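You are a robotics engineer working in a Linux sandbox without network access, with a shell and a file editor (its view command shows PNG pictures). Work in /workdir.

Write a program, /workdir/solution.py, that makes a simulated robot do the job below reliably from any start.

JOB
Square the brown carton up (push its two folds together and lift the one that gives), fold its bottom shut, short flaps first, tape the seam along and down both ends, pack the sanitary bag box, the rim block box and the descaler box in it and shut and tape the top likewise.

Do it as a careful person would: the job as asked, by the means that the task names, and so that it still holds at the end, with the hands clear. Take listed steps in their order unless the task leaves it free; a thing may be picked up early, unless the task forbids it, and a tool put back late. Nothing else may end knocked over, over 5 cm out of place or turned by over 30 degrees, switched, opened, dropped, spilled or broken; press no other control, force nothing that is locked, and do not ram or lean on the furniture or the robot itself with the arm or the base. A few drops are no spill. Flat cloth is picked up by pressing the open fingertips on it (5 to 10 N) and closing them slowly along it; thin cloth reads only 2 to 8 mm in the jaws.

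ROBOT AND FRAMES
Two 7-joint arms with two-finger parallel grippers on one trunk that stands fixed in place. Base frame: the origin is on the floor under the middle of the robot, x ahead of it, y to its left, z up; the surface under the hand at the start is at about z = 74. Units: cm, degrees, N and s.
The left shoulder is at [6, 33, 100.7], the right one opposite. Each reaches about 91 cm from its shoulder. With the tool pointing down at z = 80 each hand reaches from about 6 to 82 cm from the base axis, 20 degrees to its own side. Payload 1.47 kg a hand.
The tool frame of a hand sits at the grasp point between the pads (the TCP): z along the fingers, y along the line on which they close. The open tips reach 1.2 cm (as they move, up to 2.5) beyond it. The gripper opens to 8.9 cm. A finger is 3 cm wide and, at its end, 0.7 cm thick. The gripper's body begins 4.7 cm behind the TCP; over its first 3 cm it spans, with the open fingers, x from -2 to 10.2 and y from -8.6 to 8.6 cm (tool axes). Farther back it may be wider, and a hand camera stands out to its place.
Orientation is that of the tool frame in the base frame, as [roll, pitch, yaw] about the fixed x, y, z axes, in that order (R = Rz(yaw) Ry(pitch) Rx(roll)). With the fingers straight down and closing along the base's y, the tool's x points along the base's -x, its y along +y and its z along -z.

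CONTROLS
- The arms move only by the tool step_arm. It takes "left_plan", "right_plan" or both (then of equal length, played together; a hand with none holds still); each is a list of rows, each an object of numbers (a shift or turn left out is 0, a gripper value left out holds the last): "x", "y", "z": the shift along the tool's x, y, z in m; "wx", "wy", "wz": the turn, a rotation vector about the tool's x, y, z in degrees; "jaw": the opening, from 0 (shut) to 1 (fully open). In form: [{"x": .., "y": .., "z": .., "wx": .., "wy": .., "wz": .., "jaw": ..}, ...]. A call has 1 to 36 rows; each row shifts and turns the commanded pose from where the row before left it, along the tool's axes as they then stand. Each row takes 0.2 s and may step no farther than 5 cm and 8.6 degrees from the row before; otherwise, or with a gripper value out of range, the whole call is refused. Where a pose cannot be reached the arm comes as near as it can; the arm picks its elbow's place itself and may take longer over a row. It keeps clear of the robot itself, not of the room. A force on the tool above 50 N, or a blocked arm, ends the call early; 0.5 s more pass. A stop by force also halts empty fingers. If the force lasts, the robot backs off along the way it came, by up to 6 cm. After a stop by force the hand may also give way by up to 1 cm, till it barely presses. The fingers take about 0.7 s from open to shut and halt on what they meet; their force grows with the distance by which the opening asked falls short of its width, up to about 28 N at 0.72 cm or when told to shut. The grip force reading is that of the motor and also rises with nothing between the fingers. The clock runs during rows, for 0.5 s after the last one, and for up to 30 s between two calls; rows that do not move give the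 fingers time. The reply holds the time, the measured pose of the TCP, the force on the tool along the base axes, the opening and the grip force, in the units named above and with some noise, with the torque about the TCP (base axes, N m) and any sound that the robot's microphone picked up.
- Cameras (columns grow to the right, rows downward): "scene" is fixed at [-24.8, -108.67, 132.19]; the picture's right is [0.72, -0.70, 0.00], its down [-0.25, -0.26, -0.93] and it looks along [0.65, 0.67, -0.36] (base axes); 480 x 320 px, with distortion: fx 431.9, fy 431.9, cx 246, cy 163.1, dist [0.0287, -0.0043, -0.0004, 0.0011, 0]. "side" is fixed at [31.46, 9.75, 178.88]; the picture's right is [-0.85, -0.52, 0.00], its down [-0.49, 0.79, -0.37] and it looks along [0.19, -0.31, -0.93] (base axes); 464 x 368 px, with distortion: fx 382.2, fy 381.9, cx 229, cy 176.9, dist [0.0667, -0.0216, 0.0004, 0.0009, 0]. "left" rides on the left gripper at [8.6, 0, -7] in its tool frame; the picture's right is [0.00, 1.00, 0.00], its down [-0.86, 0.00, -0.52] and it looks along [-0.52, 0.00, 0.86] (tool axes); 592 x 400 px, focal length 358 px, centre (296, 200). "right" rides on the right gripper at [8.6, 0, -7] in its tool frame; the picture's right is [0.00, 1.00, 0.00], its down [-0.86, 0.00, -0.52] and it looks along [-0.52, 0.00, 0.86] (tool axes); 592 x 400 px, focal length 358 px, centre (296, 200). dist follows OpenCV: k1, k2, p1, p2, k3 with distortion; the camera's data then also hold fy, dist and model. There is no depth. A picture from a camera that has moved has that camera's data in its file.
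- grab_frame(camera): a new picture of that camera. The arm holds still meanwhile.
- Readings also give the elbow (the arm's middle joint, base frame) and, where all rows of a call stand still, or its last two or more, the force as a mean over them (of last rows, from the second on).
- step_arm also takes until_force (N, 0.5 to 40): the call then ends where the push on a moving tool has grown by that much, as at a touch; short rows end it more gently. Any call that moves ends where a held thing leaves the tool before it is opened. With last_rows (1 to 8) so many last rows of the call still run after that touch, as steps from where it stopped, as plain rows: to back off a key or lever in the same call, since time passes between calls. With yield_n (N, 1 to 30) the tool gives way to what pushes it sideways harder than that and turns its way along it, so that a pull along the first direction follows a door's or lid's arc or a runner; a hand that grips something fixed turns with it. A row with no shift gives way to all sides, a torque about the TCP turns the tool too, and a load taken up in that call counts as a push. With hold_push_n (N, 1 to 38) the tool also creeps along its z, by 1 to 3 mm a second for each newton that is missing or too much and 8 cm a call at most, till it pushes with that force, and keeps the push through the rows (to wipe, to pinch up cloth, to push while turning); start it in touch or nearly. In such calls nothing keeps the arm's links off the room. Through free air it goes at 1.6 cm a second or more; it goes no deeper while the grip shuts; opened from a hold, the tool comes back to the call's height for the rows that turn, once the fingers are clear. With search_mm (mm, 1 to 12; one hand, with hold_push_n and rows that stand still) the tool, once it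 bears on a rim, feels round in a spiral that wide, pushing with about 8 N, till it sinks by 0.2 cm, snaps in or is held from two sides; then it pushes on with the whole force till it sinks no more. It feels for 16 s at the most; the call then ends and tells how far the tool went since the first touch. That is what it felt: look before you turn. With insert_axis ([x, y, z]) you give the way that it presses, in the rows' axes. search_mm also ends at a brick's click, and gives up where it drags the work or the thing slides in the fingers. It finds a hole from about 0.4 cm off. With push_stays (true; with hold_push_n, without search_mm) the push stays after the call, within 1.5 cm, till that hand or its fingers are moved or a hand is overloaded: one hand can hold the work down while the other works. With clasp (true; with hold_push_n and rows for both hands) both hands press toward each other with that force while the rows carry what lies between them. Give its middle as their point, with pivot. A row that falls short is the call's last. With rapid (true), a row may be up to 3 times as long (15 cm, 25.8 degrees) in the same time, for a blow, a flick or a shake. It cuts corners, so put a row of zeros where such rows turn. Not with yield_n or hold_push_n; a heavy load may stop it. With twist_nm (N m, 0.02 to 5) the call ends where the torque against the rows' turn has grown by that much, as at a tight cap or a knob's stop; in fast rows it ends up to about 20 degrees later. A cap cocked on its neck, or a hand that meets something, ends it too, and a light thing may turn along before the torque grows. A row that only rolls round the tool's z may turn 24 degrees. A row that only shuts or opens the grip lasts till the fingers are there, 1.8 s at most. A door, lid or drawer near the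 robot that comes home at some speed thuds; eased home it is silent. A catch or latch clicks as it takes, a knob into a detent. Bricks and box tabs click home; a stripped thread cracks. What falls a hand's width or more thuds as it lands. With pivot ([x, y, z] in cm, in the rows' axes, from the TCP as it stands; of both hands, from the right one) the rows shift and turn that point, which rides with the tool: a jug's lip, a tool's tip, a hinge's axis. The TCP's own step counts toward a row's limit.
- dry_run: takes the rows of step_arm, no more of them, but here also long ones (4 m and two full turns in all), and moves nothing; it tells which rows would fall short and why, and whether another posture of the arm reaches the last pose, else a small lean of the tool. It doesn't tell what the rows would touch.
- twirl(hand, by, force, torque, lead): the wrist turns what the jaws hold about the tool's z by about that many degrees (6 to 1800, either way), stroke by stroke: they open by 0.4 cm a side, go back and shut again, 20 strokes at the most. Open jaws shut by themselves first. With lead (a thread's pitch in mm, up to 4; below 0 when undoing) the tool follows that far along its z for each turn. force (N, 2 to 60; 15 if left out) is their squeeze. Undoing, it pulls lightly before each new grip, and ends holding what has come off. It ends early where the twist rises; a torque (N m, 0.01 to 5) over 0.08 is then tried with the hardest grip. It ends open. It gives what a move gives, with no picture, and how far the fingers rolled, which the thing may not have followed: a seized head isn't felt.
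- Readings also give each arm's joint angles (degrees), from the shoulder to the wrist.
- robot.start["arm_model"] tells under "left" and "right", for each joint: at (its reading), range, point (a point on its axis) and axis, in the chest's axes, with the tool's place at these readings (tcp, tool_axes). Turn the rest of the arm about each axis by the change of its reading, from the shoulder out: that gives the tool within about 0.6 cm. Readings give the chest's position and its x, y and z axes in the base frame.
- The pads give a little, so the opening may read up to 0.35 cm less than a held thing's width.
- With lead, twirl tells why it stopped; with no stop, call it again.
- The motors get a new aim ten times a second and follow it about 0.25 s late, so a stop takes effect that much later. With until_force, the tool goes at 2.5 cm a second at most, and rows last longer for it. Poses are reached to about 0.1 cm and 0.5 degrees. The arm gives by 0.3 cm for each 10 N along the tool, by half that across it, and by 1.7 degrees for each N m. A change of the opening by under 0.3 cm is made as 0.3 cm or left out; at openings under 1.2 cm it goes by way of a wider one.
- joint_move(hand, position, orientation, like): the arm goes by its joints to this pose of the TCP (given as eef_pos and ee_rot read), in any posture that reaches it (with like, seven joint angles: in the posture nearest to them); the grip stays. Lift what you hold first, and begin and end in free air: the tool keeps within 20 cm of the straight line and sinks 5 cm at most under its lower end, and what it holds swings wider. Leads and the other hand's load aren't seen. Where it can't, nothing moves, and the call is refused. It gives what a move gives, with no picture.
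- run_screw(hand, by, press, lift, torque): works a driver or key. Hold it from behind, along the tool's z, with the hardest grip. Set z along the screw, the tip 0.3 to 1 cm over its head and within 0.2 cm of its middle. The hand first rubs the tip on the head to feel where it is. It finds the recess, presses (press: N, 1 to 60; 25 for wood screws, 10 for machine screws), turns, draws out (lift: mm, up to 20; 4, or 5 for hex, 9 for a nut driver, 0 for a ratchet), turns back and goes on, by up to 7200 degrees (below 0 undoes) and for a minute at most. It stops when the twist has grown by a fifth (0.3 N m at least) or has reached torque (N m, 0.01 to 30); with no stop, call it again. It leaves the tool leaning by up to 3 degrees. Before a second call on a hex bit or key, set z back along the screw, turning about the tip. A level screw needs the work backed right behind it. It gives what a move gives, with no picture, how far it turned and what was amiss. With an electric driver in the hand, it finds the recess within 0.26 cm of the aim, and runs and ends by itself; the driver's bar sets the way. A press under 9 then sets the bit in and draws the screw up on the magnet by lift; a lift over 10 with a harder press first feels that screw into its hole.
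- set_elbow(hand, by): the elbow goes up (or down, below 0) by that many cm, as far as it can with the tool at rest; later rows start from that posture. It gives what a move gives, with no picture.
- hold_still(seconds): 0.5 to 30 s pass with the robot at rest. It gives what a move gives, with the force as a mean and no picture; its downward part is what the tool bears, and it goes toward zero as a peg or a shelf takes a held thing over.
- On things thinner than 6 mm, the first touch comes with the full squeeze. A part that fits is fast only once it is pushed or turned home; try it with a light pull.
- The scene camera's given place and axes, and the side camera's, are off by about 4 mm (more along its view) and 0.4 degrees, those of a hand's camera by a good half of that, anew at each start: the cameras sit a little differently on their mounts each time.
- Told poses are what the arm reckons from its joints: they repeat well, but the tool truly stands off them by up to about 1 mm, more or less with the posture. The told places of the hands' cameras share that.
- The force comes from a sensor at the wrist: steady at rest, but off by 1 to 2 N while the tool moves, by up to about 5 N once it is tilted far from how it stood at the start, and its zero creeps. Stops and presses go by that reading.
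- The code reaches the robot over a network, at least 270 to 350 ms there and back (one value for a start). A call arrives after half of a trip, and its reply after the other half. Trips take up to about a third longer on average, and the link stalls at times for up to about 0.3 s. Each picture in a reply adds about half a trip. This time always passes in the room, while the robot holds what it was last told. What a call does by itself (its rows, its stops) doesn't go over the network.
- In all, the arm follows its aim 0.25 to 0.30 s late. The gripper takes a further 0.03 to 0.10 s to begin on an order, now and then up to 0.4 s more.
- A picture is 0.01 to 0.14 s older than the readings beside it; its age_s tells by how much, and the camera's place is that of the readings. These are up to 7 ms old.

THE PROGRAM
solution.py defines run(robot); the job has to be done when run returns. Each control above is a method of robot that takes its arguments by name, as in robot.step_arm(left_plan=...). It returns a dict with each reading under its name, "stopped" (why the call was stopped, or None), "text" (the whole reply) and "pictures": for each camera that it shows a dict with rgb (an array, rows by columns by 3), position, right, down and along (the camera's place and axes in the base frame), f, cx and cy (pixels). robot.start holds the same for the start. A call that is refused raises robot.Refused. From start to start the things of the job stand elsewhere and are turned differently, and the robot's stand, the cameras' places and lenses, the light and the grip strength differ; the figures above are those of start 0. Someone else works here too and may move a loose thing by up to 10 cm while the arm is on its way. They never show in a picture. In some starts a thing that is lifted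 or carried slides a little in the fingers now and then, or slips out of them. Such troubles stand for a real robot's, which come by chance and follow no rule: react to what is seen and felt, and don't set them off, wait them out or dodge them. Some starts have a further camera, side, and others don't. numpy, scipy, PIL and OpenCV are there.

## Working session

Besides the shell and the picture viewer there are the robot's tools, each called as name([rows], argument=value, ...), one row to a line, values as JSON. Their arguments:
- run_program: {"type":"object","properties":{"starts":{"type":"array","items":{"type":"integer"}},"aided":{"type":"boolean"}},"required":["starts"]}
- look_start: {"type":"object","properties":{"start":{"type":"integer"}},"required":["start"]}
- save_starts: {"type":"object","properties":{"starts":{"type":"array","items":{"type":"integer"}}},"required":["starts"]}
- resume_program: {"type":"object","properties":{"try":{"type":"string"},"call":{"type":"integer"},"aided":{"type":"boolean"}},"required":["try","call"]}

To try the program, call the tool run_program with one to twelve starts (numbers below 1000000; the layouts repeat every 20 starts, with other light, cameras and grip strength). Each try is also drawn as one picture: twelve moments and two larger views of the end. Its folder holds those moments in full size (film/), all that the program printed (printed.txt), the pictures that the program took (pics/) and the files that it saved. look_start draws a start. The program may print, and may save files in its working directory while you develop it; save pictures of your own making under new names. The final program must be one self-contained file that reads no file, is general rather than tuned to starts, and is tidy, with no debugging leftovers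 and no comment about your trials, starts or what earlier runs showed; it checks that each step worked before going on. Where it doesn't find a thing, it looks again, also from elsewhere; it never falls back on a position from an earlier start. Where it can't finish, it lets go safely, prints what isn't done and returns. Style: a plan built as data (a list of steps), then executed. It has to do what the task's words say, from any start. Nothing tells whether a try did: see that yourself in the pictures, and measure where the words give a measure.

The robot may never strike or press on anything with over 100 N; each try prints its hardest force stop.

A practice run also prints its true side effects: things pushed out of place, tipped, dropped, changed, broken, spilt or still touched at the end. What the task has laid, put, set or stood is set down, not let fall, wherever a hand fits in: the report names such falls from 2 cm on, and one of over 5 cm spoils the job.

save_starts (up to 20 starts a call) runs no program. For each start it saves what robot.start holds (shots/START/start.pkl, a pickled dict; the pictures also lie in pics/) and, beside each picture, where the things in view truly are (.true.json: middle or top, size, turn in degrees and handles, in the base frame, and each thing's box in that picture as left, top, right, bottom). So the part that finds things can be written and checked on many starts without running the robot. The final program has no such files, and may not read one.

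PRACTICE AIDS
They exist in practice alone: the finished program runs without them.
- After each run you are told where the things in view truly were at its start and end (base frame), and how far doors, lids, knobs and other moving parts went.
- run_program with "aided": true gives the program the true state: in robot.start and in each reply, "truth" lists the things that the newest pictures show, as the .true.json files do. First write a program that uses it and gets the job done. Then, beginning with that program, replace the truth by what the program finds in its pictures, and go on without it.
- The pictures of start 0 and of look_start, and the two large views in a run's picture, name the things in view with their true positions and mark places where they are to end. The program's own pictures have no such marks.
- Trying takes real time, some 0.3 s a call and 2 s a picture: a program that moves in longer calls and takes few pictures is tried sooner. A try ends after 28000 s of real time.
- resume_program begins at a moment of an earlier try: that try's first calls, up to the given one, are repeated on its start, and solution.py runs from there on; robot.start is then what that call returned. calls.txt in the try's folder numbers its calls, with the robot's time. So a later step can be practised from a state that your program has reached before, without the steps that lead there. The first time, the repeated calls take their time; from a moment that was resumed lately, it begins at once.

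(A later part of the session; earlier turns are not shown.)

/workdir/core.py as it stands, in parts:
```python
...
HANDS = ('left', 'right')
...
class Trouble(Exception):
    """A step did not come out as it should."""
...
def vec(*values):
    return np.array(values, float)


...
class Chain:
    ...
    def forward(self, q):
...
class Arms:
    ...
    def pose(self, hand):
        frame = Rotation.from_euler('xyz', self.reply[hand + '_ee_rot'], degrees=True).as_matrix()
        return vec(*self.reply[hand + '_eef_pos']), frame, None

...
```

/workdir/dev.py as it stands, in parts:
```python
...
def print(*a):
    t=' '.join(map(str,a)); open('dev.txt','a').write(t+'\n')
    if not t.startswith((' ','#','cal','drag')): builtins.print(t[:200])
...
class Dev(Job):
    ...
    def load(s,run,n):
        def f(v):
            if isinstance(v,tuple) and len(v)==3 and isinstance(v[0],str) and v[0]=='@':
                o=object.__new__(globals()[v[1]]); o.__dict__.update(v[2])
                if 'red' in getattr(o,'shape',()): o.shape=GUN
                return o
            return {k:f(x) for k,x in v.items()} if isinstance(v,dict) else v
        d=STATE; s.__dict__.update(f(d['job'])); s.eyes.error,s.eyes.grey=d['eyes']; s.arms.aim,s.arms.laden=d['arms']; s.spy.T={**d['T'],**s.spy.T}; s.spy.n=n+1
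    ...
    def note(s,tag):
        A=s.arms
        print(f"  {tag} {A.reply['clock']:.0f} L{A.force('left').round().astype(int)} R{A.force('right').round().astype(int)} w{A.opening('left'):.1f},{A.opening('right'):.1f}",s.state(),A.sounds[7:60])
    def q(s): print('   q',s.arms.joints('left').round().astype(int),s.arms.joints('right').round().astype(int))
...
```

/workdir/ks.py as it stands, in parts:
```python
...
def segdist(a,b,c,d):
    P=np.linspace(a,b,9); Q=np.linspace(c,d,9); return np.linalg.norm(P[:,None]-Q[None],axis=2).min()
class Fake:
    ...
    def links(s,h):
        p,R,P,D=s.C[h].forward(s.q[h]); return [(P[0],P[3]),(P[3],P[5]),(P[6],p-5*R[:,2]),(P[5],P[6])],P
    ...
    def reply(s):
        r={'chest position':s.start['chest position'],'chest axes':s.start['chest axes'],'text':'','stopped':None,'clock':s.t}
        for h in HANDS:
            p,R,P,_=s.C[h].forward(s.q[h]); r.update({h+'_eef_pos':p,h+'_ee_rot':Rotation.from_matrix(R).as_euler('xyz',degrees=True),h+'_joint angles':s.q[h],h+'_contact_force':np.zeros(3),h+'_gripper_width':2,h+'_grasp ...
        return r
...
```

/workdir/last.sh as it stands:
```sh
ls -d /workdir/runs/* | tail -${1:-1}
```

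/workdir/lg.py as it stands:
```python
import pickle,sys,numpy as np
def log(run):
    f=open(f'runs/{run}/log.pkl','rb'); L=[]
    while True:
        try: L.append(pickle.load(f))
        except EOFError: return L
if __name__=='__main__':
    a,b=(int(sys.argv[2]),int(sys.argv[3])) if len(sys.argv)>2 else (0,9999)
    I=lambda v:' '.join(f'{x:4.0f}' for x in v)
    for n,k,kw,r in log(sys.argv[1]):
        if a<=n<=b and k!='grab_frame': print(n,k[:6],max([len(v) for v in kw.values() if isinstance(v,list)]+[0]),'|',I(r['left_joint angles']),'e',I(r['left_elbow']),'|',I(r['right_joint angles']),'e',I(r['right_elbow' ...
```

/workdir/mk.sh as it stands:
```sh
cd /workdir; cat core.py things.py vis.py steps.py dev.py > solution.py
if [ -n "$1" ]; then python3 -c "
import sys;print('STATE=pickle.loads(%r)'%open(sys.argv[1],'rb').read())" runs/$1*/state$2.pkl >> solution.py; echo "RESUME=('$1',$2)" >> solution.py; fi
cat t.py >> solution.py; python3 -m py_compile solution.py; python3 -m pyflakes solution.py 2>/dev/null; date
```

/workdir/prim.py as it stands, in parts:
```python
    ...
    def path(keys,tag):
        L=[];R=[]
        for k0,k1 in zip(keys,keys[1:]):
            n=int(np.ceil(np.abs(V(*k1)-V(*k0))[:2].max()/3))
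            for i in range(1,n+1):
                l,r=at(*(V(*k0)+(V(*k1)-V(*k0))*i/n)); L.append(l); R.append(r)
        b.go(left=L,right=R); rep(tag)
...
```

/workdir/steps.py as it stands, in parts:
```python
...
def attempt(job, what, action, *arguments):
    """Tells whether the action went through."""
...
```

View /workdir/runs/058_start9/film.png

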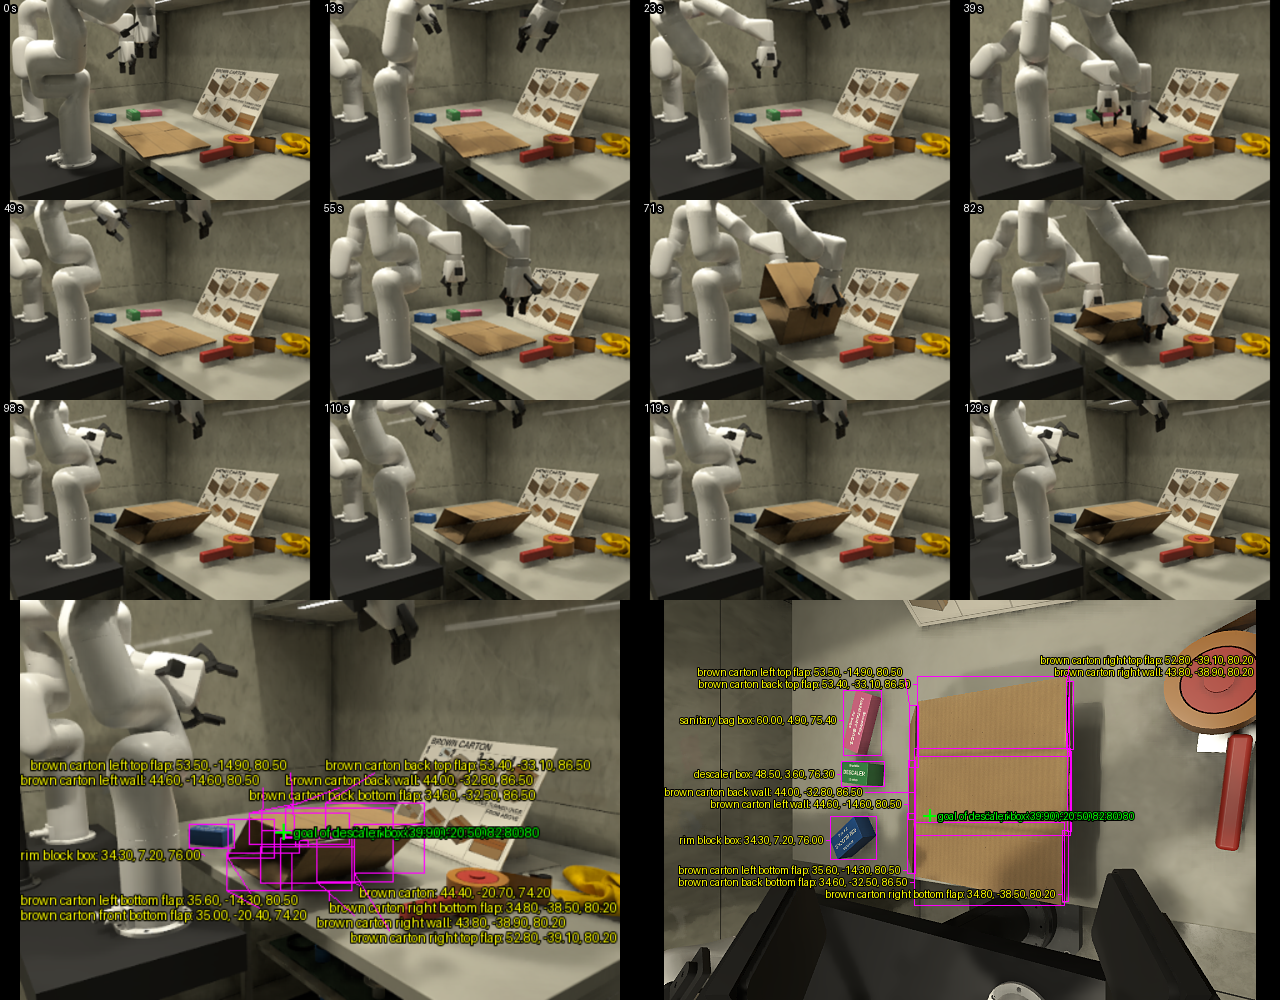

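```bash
cd /workdir; cat > /tmp/a.py <<'EOF'
import sys; sys.path.insert(0,'/workdir')
from ks import *
R=Fake(9)
for ql,qr in (([40,-3,41,122,-97,46,43],[-54,-23,0,115,45,93,-43]),([44,-6,37,123,-94,45,42],[-41,-20,-13,108,40,95,-41])):
    R.q={'left':vec(*ql),'right':vec(*qr)}
    p,F,P,_=R.C['left'].forward(R.q['left']); L,Pr=R.links('right')
    print(p,'cam',p+F@vec(9.3,0,-7.5),'wrist',P[5],P[6],'J',Pr[0],Pr[3])
    for n,pt in (('cam',p+F@vec(9.3,0,-7.5)),('body',p-10*F[:,2]),('w',P[6]),('w5',P[5])): print(n,[round(segdist(pt,pt,*l),1) for l in L+[(vec(6,-33,74),vec(6,-33,100.7))]])
EOF
python3 /tmp/a.py; python3 - <<'EOF'
import sys; sys.path.insert(0,'/workdir')
from lg import log
L=log('058_start9')
for n,k,kw,r in L:
    if n in (43,47): print(n,r['text'][:900],'\n')
L=log('058_start14')
for n,k,kw,r in L:
    if 30<=n<=34: print(n,k,len(kw.get('left_plan',[])),r['left_eef_pos'],r['right_eef_pos'],r['left_contact_force'],r['right_contact_force'],r['stopped'])
EOF
python3 lg.py 058_start14 30 35;python3 lg.py 058_start14 56 62; ls runs/058_start14/pics | sed -n 8,20p; ls runs/058_start14/film
```

```text
[ 27.  -22.5 110.4] cam [ 16.6 -26.4 114.6] wrist [ 11.3  -4.3 119.9] [ 14.8 -14.6 114.1] J [  6.  -33.  100.7] [  2.1 -27.7 129.7]
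cam [np.float64(13.1), np.float64(20.4), np.float64(33.9), np.float64(36.4), np.float64(18.7)]
body [np.float64(19.9), np.float64(26.0), np.float64(40.6), np.float64(44.5), np.float64(23.7)]
w [np.float64(19.1), np.float64(24.0), np.float64(44.5), np.float64(47.1), np.float64(24.4)]
w5 [np.float64(26.1), np.float64(26.9), np.float64(54.5), np.float64(54.9), np.float64(34.9)]
[ 26.3 -21.6 111.7] cam [ 15.9 -25.5 116. ] wrist [ 10.6  -3.4 120.9] [ 14.1 -13.8 115.3] J [  6.  -33.  100.7] [  1.3 -30.5 130. ]
cam [np.float64(13.8), np.float64(20.8), np.float64(36.5), np.float64(39.6), np.float64(19.7)]
body [np.float64(21.1), np.float64(27.1), np.float64(43.6), np.float64(47.9), np.float64(24.6)]
w [np.float64(20.8), np.float64(25.6), np.float64(47.4), np.float64(50.5), np.float64(25.5)]
w5 [np.float64(28.9), np.float64(30.0), np.float64(57.5), np.float64(58.5), np.float64(36.2)]
43 clock: 98.3
left_eef_pos: [26.76, -22.61, 110.86]
left_ee_rot: [-104.4, -15.2, -119.4]
left_contact_force: [0.1, 0.3, -0.4]
left_ft_torque: [-0.04, -0.02, -0.07]
left_gripper_width: 8.88
left_grasp_force: 0.1
left_joint angles: [39.7, -3.3, 41.4, 121.7, -96.9, 45.6, 43.2]
left_elbow: [5.51, 28.9, 130.19]
left hand out of reach, approached as far as the arm can: row 17 (row 17: the arm would meet the other arm; short by 0.8 cm and 4.0 degrees)
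right_eef_pos: [40.32, -49.39, 118.36]
right_ee_rot: [-141.5, -25.3, -18.8]
right_contact_force: [0.0, 1.0, 0.3]
right_ft_torque: [-0.18, 0.09, -0.15]
right_gripper_width: 8.88
right_grasp_force: 0.0
right_joint angles: [-53.5, -22.8, 0.3, 114.7, 44.9, 93.0, -43.0]
right_elbow: [2.21, -27.69, 129.69]
left joints allow a turn about the tool's z of: [0.0, -20.0]
chest position: [0.01, -0.01, 100.7]
chest axes: [[1.0, 0.0, 0.0], [0.0, 1.0, 0.0], [0.0,  

47 clock: 102.7
left_eef_pos: [26.8, -22.58, 110.89]
left_ee_rot: [-104.5, -15.3, -119.3]
left_contact_force: [0.3, 0.5, -0.4]
left_ft_torque: [-0.05, -0.01, -0.1]
left_gripper_width: 8.88
left_grasp_force: 0.0
left_joint angles: [39.7, -3.4, 41.4, 121.7, -96.8, 45.5, 43.3]
left_elbow: [5.51, 28.9, 130.19]
left hand out of reach, approached as far as the arm can: row 1 (row 1: the arm would meet the other arm; short by 1.5 cm and 0.0 degrees)
right_eef_pos: [39.58, -50.14, 119.4]
right_ee_rot: [-141.4, -25.3, -18.8]
right_contact_force: [-0.1, 0.9, 0.3]
right_ft_torque: [-0.15, 0.08, -0.14]
right_gripper_width: 8.88
right_grasp_force: 0.1
right_joint angles: [-48.0, -22.3, -5.3, 112.6, 42.8, 93.8, -41.7]
right_elbow: [1.49, -28.7, 129.81]
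left joints allow a turn about the tool's z of: [0.0, -130.0]
right joints allow a turn about the tool's z of: [60.0, -140.0]
chest position: [0.01, -0.01 

30 step_arm 2 [41.03, 2.66, 76.43] [39.87, -43.33, 76.41] [-0.2, 0.0, 0.0] [-0.1, -0.1, -0.1] None
31 step_arm 3 [41.14, 1.73, 76.49] [39.94, -42.27, 76.52] [-0.6, 9.2, 3.7] [0.0, -10.1, -0.8] None
32 step_arm 9 [41.22, 1.92, 77.87] [40.01, -41.97, 76.71] [0.5, 27.3, 0.5] [-1.1, -28.3, 0.3] None
33 step_arm 32 [41.33, -0.56, 86.66] [40.24, -39.95, 84.38] [-0.3, 2.6, -1.0] [0.4, -1.5, -0.5] stopped in row 25 (left hand): the force on the tool passed its limit at 50 N (the readings are from after the stop); the commanded pose is now the measured one
30 step_a 2 |   24   20   17  130  -11   31  138 e   19   26  127 |  -68    6   49  153  -12   24   84 e   12  -38  129 
31 step_a 3 |   25   21   16  128  -12   33  139 e   19   25  126 |  -67    6   50  153  -12   24   85 e   12  -37  130 
32 step_a 9 |   25   20   16  127  -11   37  139 e   19   25  127 |  -66    5   50  154  -12   24   86 e   12  -37  130 
33 step_a 32 |   20    9   22  126    4   42  127 e   14   28  129 |  -65  -15   50  149   28   46   56 e    8  -28  130 stopped in row 25 (left hand): the force
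35 hold_s 0 |   20    9   22  126    4   41  127 e   14   28  129 |  -65  -15   50  149   28   46   56 e    8  -28  130 
56 step_a 2 |   18   19   18  132  -11   30  133 e   19   27  127 |  -80    9   65  153  -19   24   94 e   12  -39  129 
57 step_a 3 |   20   20   18  131  -12   32  135 e   19   27  127 |  -78    8   65  153  -18   24   96 e   12  -38  129 
58 step_a 9 |   20   18   18  130  -11   36  135 e   18   27  127 |  -78    7   65  153  -18   25   97 e   12  -38  130 
59 step_a 32 |   16    5   26  125   16   42  118 e   12   29  130 |  -60  -25   52  147   42   60   56 e    5  -23  129 
60 hold_s 0 |   16    5   26  125   16   42  118 e   12   29  130 |  -60  -25   52  147   42   60   56 e    5  -23  129 
61 step_a 35 |   22   18   14  134   -4   27  126 e   18   27  127 |  -79  -13   71  152   27   37   61 e   10  -27  130 
62 step_a 5 |   20   -4   16  123    4   60  122 e    8   31  130 |  -66  -36   43  132   27   79   57 e    4  -19  127 
000_side.png
006_left.json
006_left.png
007_right.json
007_right.png
012_left.json
012_left.png
013_right.json
013_right.png
019_left.json
019_left.png
020_right.json
020_right.png
00_0s.png
01_43s.png
02_81s.png
03_123s.png
04_183s.png
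05_260s.png
06_321s.png
07_448s.png
08_617s.png
09_765s.png
10_896s.png
11_1001s.pngTraceback (most recent call last):
  File "<stdin>", line 8, in <module>
KeyError: 'left_eef_pos'
```

```bash
cd /workdir; python3 - <<'EOF'
import sys; sys.path.insert(0,'/workdir')
from lg import log
L=log('058_start14')
for n,k,kw,r in L:
    if n==33: print(n,r['text'][:1900],'\n')
EOF
cat runs/058_start14/printed.txt | cut -c1-600; sed -n 28,38p runs/058_start14/calls.txt | cut -c1-200
```

```text
33 clock: 73.9
left_eef_pos: [41.33, -0.56, 86.66]
left_ee_rot: [-179.3, 7.5, 88.9]
left_contact_force: [-0.3, 2.6, -1.0]
left_ft_torque: [-0.02, -0.02, -0.06]
left_gripper_width: 4.84
left_grasp_force: 0.5
left_joint angles: [20.3, 8.7, 21.6, 126.1, 4.4, 41.5, 127.3]
left_elbow: [13.98, 28.0, 128.9]
right_eef_pos: [40.24, -39.95, 84.38]
right_ee_rot: [-179.7, 8.4, -91.8]
right_contact_force: [0.4, -1.5, -0.5]
right_ft_torque: [-0.06, 0.0, -0.04]
right_gripper_width: 4.84
right_grasp_force: 0.1
right_joint angles: [-64.8, -14.8, 49.9, 148.9, 27.6, 46.0, 55.5]
right_elbow: [7.79, -27.51, 129.9]
left joints allow a turn about the tool's z of: [340.0, -50.0]
right joints allow a turn about the tool's z of: [140.0, -240.0]
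chest position: [0.01, 0.04, 100.68]
chest axes: [[1.0, 0.0, 0.0], [0.0, 1.0, -0.0002], [0.0, 0.0002, 1.0]]
stops so far: 1, the hardest at 50 N
stopped in row 25 (left hand): the force on the tool passed its limit at 50 N (the readings are from after the stop); the commanded pose is now the measured one 

Could not push the folds together and lift the one that gives: a move was stopped: stopped in row 25 (left hand): the force on the tool passed its limit at 50 N (the readings are from after the stop);
Could not check the top seam: the tape does not run all along the seam and down both ends.
The carton is packed, shut and taped.
t 1000 C[ 42.  -21.   79.2] e239 az1.0 th88 b:90,89,90,89 t:90,90,90,90
28 59.2 s step_arm
29 60.6 s step_arm
30 63.9 s step_arm
31 65.4 s step_arm
32 68.1 s step_arm
33 73.9 s step_arm
34 74.2 s grab_frame
35 75.7 s hold_still
36 77.1 s step_arm
37 80.7 s step_arm
38 83.5 s joint_move
```

View /workdir/runs/058_start14/film.png

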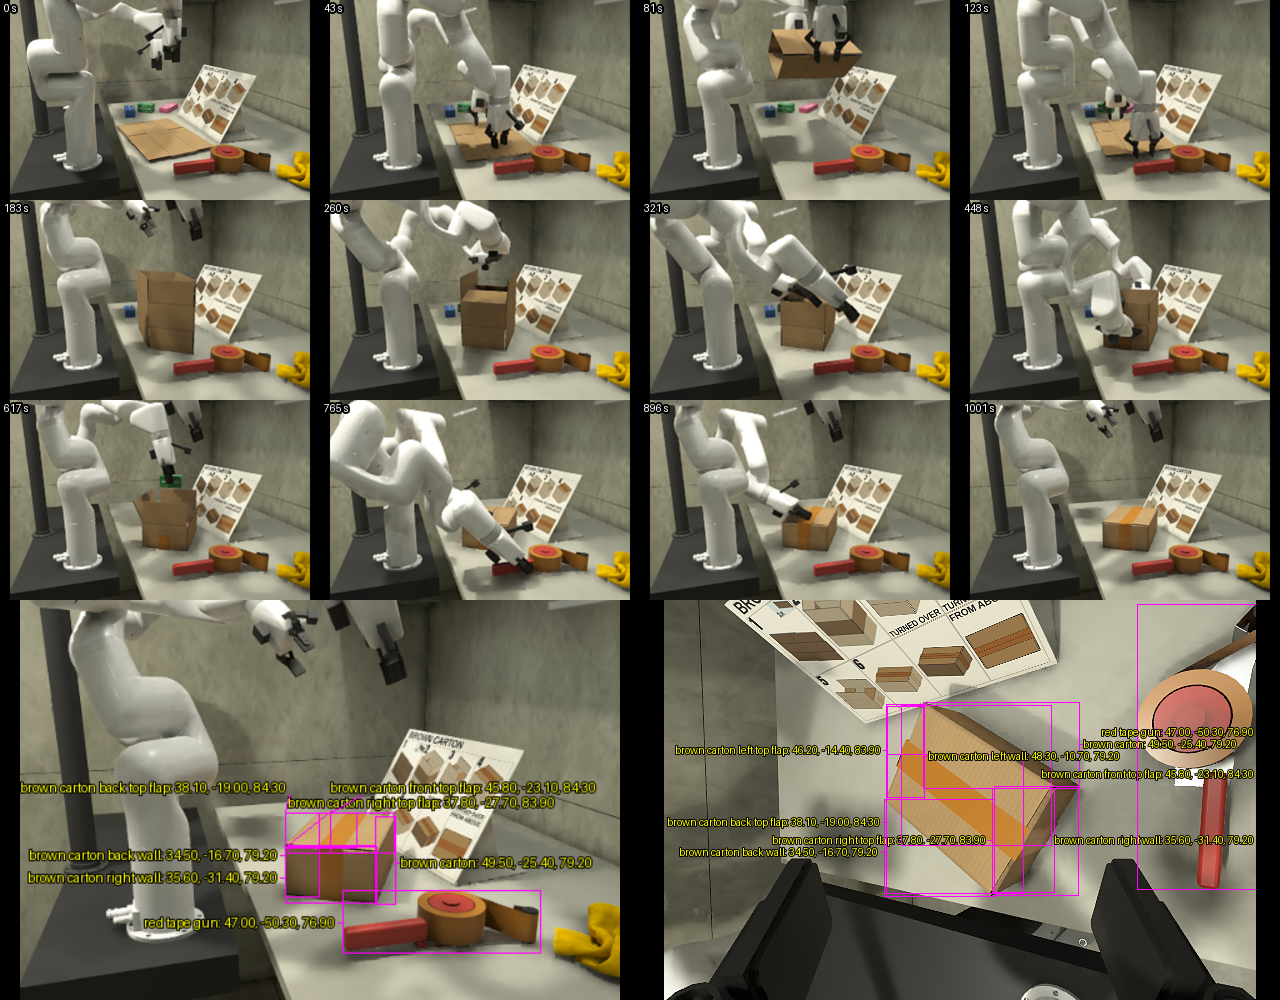

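```bash
cd /workdir; cat > t.py <<'EOF'
def run(robot):
    job=Dev(robot); job.load(*RESUME)
    go=job.arms.go
    def g(**kw):
        if 'left' in kw and isinstance(kw['left'],list) and len(kw['left'])==32:
            go(**{h:kw[h][:16] for h in HANDS}); job.note('a')
            for i in range(16,32):
                go(**{h:kw[h][i] for h in HANDS}); job.note(str(i+1)); print('   ',job.arms.pose('left')[0]-kw['left'][i][0],job.arms.pose('right')[0]-kw['right'][i][0],job.arms.reply['left_ft_torque'])
                if i in (21,23,25): job.spy.grab_frame(camera='scene'); job.spy.grab_frame(camera='left')
            raise Trouble('end')
        return go(**kw)
    job.arms.go=g
    attempt(job,'x',push_folds)
EOF
sh mk.sh 058_start14 27
```

```text
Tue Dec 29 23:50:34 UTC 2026
```

resume_program(try="058_start14", call=27, aided=true)

```text
start 14: the program ran to its end; ended at 96 s after 31 calls; force stops 0; side effects: stock carton is still touched; stock carton left is still touched; stock carton right is still touched; picture: runs/059_start14/film.png
truly, at the start (base frame, cm): brown carton middle [36.4, -9.8, 74.2], turned -82.0 degrees; sanitary bag box middle [53.8, 19.7, 75.4], turned -136.0 degrees; brown carton inside top [32.0, -10.4, 82.8], turned -82.0 degrees; rim block box middle [30.8, 17.2, 76.0], turned -96.0 degrees; descaler box middle [40.8, 20.8, 76.3], turned -34.0 degrees; brown carton back top flap middle [48.1, -25.2, 75.2], turned to 0.0 degrees (shut 90.0, open 0.0); brown carton back wall middle [38.8, -26.6, 75.2], turned to 178.0 degrees (shut 90.0, open 0.0); brown carton front top flap middle [45.7, -8.4, 74.2], turned to 0.0 degrees (shut 90.0, open 0.0); brown carton right top flap middle [48.2, -28.8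, 74.5], turned to -0.0 degrees (shut 90.0, open 0.0); carton leaflet middle [66.4, -10.8, 87.3], turned -86.0 degrees; brown carton right wall middle [39.4, -30.1, 74.5], turned to 2.0 degrees (shut 90.0, open 0.0); brown carton left top flap middle [44.8, -5.0, 74.9], turned to 0.0 degrees (shut 90.0, open 0.0); brown carton left wall middle [35.9, -6.3, 74.9], turned to 2.0 degrees (shut 90.0, open 0.0); brown carton back bottom flap middle [29.6, -27.9, 75.2], turned to 0.0 degrees (shut 90.0, open 0.0); brown carton front bottom flap middle [27.1, -11.1, 74.2], turned to 0.0 degrees (shut 90.0, open 0.0); brown carton right bottom flap middle [30.4, -31.3, 74.5], turned to -0.0 degrees (shut 90.0, open 0.0)
truly, at the end (base frame, cm): brown carton middle [40.2, -17.0, 81.7], turned -91.0 degrees; sanitary bag box middle [53.8, 19.7, 75.4], turned -136.0 degrees; brown carton inside top [35.6, -22.4, 88.5], turned -91.0 degrees; rim block box middle [30.8, 17.2, 76.0], turned -96.0 degrees; descaler box middle [40.8, 20.8, 76.3], turned -34.0 degrees; brown carton right wall middle [40.0, -29.9, 82.1], turned to 106.1 degrees (shut 90.0, open 0.0); brown carton left wall middle [40.2, -10.9, 97.4], turned to 106.1 degrees (shut 90.0, open 0.0); brown carton right top flap middle [49.0, -30.0, 82.1], turned to -0.0 degrees (shut 90.0, open 0.0); brown carton right bottom flap middle [31.0, -29.7, 82.0], turned to 0.0 degrees (shut 90.0, open 0.0); brown carton left top flap middle [49.2, -11.0, 97.4], turned to 0.0 degrees (shut 90.0, open 0.0); brown carton left bottom flap middle [31.3, -10.8, 97.3], turned to 0.0 degrees (shut 90.0, open 0.0); brown carton back wall middle [40.0, -23.8, 97.7], turned to 73.9 degrees (shut 90.0, open 0.0); brown carton back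 top flap middle [49.4, -24.0, 97.7], turned to 0.0 degrees (shut 90.0, open 0.0); brown carton front top flap middle [49.6, -17.1, 81.8], turned to 0.0 degrees (shut 90.0, open 0.0); brown carton back bottom flap middle [30.6, -23.6, 97.6], turned to 0.0 degrees (shut 90.0, open 0.0); brown carton front bottom flap middle [30.9, -16.8, 81.7], turned to 0.0 degrees (shut 90.0, open 0.0)
truly, parts that move: brown carton back top flap turns from 90 (shut) to 0 (open) degrees: 0 at the start, 0 to 0 on the way, 0 at the end; brown carton back wall turns from 90 (shut) to 0 (open) degrees: 178 at the start, 73.8 to 178 on the way, 73.9 at the end; brown carton front top flap turns from 90 (shut) to 0 (open) degrees: 0 at the start, 0 to 0 on the way, 0 at the end; brown carton right top flap turns from 90 (shut) to 0 (open) degrees: -0 at the start, -0 to -0 on the way, -0 at the end; brown carton right wall turns from 90 (shut) to 0 (open) degrees: 2 at the start, 2 to 106.2 on the way, 106.1 at the end; brown carton left top flap turns from 90 (shut) to 0 (open) degrees: 0 at the start, 0 to 0 on the way, 0 at the end; brown carton left wall turns from 90 (shut) to 0 (open) degrees: 2 at the start, 2 to 106.2 on the way, 106.1 at the end; brown carton back bottom flap turns from 90 (shut) to 0 (open) degrees: 0 at the start, 0 to 0 on the way, 0 at the end
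Could not x: end.
```

```bash
cd /workdir; cut -c1-80 $(sh last.sh)/dev.txt
```

```text
## x call 28 t=56
  touch 66 L[ 0 10  3] R[  0 -10  -1] w4.9,4.8 C[ 40.3 -20.2  74.7] e269 az-0.0 
  crack 69 L[ 0 28  1] R[  0 -27   0] w4.8,4.8 C[ 40.4 -20.   75.5] e269 az-0.0 
  a 73 L[-1 27  5] R[ -2 -24   4] w4.9,4.8 C[ 40.4 -20.3  79.5] e269 az-0.0 th30
  17 74 L[ 0 26  6] R[ -1 -24   5] w4.9,4.8 C[ 40.4 -20.4  80.2] e269 az-0.0 th3
    [ 0.4  1.5 -0.3] [ 0.1 -1.1  0.4] [0.44, 0.04, -0.43]
  18 76 L[-1 28  7] R[ -2 -24   6] w4.9,4.9 C[ 40.4 -20.4  80.9] e269 az-0.0 th3
    [ 0.4  1.5 -0.1] [ 0.1 -1.1  0.5] [0.43, 0.09, -0.54]
  19 77 L[-2 29  9] R[ -2 -25   8] w5.0,4.9 C[ 40.5 -20.3  81.5] e269 az-0.0 th4
    [ 0.4  1.5 -0.1] [ 0.1 -1.1  0.5] [0.37, 0.09, -0.55]
  20 78 L[-1 28  9] R[ -2 -25   9] w4.9,4.9 C[ 40.5 -20.3  82.2] e269 az-0.0 th4
    [ 0.4  1.5 -0. ] [ 0.1 -1.2  0.6] [0.35, 0.26, -0.49]
  21 79 L[-1 30 11] R[ -3 -24   9] w5.0,4.9 C[ 40.5 -20.4  82.9] e269 az-0.0 th5
    [0.5 1.5 0. ] [ 0.2 -1.2  0.7] [0.34, 0.21, -0.53]
  22 80 L[-2 30 12] R[ -2 -24  11] w5.0,5.0 C[ 40.5 -20.4  83.6] e269 az-0.0 th5
    [0.5 1.5 0.1] [ 0.2 -1.1  0.7] [0.37, 0.29, -0.52]
  23 82 L[ 0 10  0] R[ 1 -7  2] w4.9,4.9 C[ 40.5 -20.4  84.9] e269 az-0.0 th64 b
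    [0.4 0.9 0.2] [ 0.1 -0.6  0.3] [-0.43, 0.07, -0.13]
  24 85 L[1 9 3] R[-1 -6  3] w4.9,4.9 C[ 40.3 -20.6  85.9] e269 az-0.0 th73 b:0,
    [0.2 0.3 0.2] [ 0.1 -0.1  0.2] [0.05, -0.02, -0.13]
  25 87 L[1 9 3] R[ 0 -5  2] w4.9,4.9 C[ 40.3 -20.5  86.4] e269 az-0.0 th76 b:0,
    [0.2 0.4 0.2] [ 0.1 -0.1  0.2] [0.01, -0.07, 0.0]
  26 88 L[1 8 3] R[ 0 -4  2] w4.9,4.9 C[ 40.3 -20.6  87. ] e269 az-0.0 th81 b:0,
    [0.2 0.3 0.2] [ 0.1 -0.1  0.2] [0.06, 0.11, -0.06]
  27 90 L[0 6 2] R[ 0 -3  2] w4.9,4.9 C[ 40.3 -20.6  87.5] e269 az-0.0 th85 b:0,
    [0.1 0.2 0.2] [ 0.  -0.   0.2] [0.04, -0.07, -0.08]
  28 91 L[0 5 2] R[ 0 -3  1] w4.9,4.8 C[ 40.2 -20.5  88. ] e269 az-0.0 th90 b:0,
    [0.1 0.1 0.2] [-0.  -0.   0.1] [-0.05, -0.1, -0.06]
  29 92 L[0 3 0] R[ 0 -2  0] w4.8,4.8 C[ 40.2 -20.5  88.5] e269 az-0.0 th94 b:0,
    [0.1 0.1 0.1] [-0.  0.  0.] [-0.04, 0.01, 0.01]
  30 93 L[0 3 0] R[-1 -2  1] w4.8,4.8 C[ 40.2 -20.5  88.9] e269 az-0.0 th98 b:0,
    [0.  0.  0.1] [0.  0.1 0.1] [-0.02, 0.01, 0.01]
  31 94 L[0 2 0] R[ 0 -1  0] w4.8,4.8 C[ 40.2 -20.4  89.3] e269 az-0.0 th102 b:0
    [ 0.  -0.   0.1] [-0.   0.1  0. ] [-0.05, -0.02, 0.0]
  32 96 L[ 0  2 -1] R[-1 -1 -1] w4.8,4.8 C[ 40.1 -20.4  89.7] e269 az0.0 th106 b
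    [-0.  0.  0.] [-0.   0.1  0.1] [-0.04, -0.01, 0.05]
Could not x: end.
  trouble 96 L[ 0  2 -1] R[-1 -1 -1] w4.8,4.8 C[ 40.1 -20.4  89.7] e269 az0.0 th
   q [ 20   6  25 123  14  40 124] [-57 -22  45 148  37  58  54]
```

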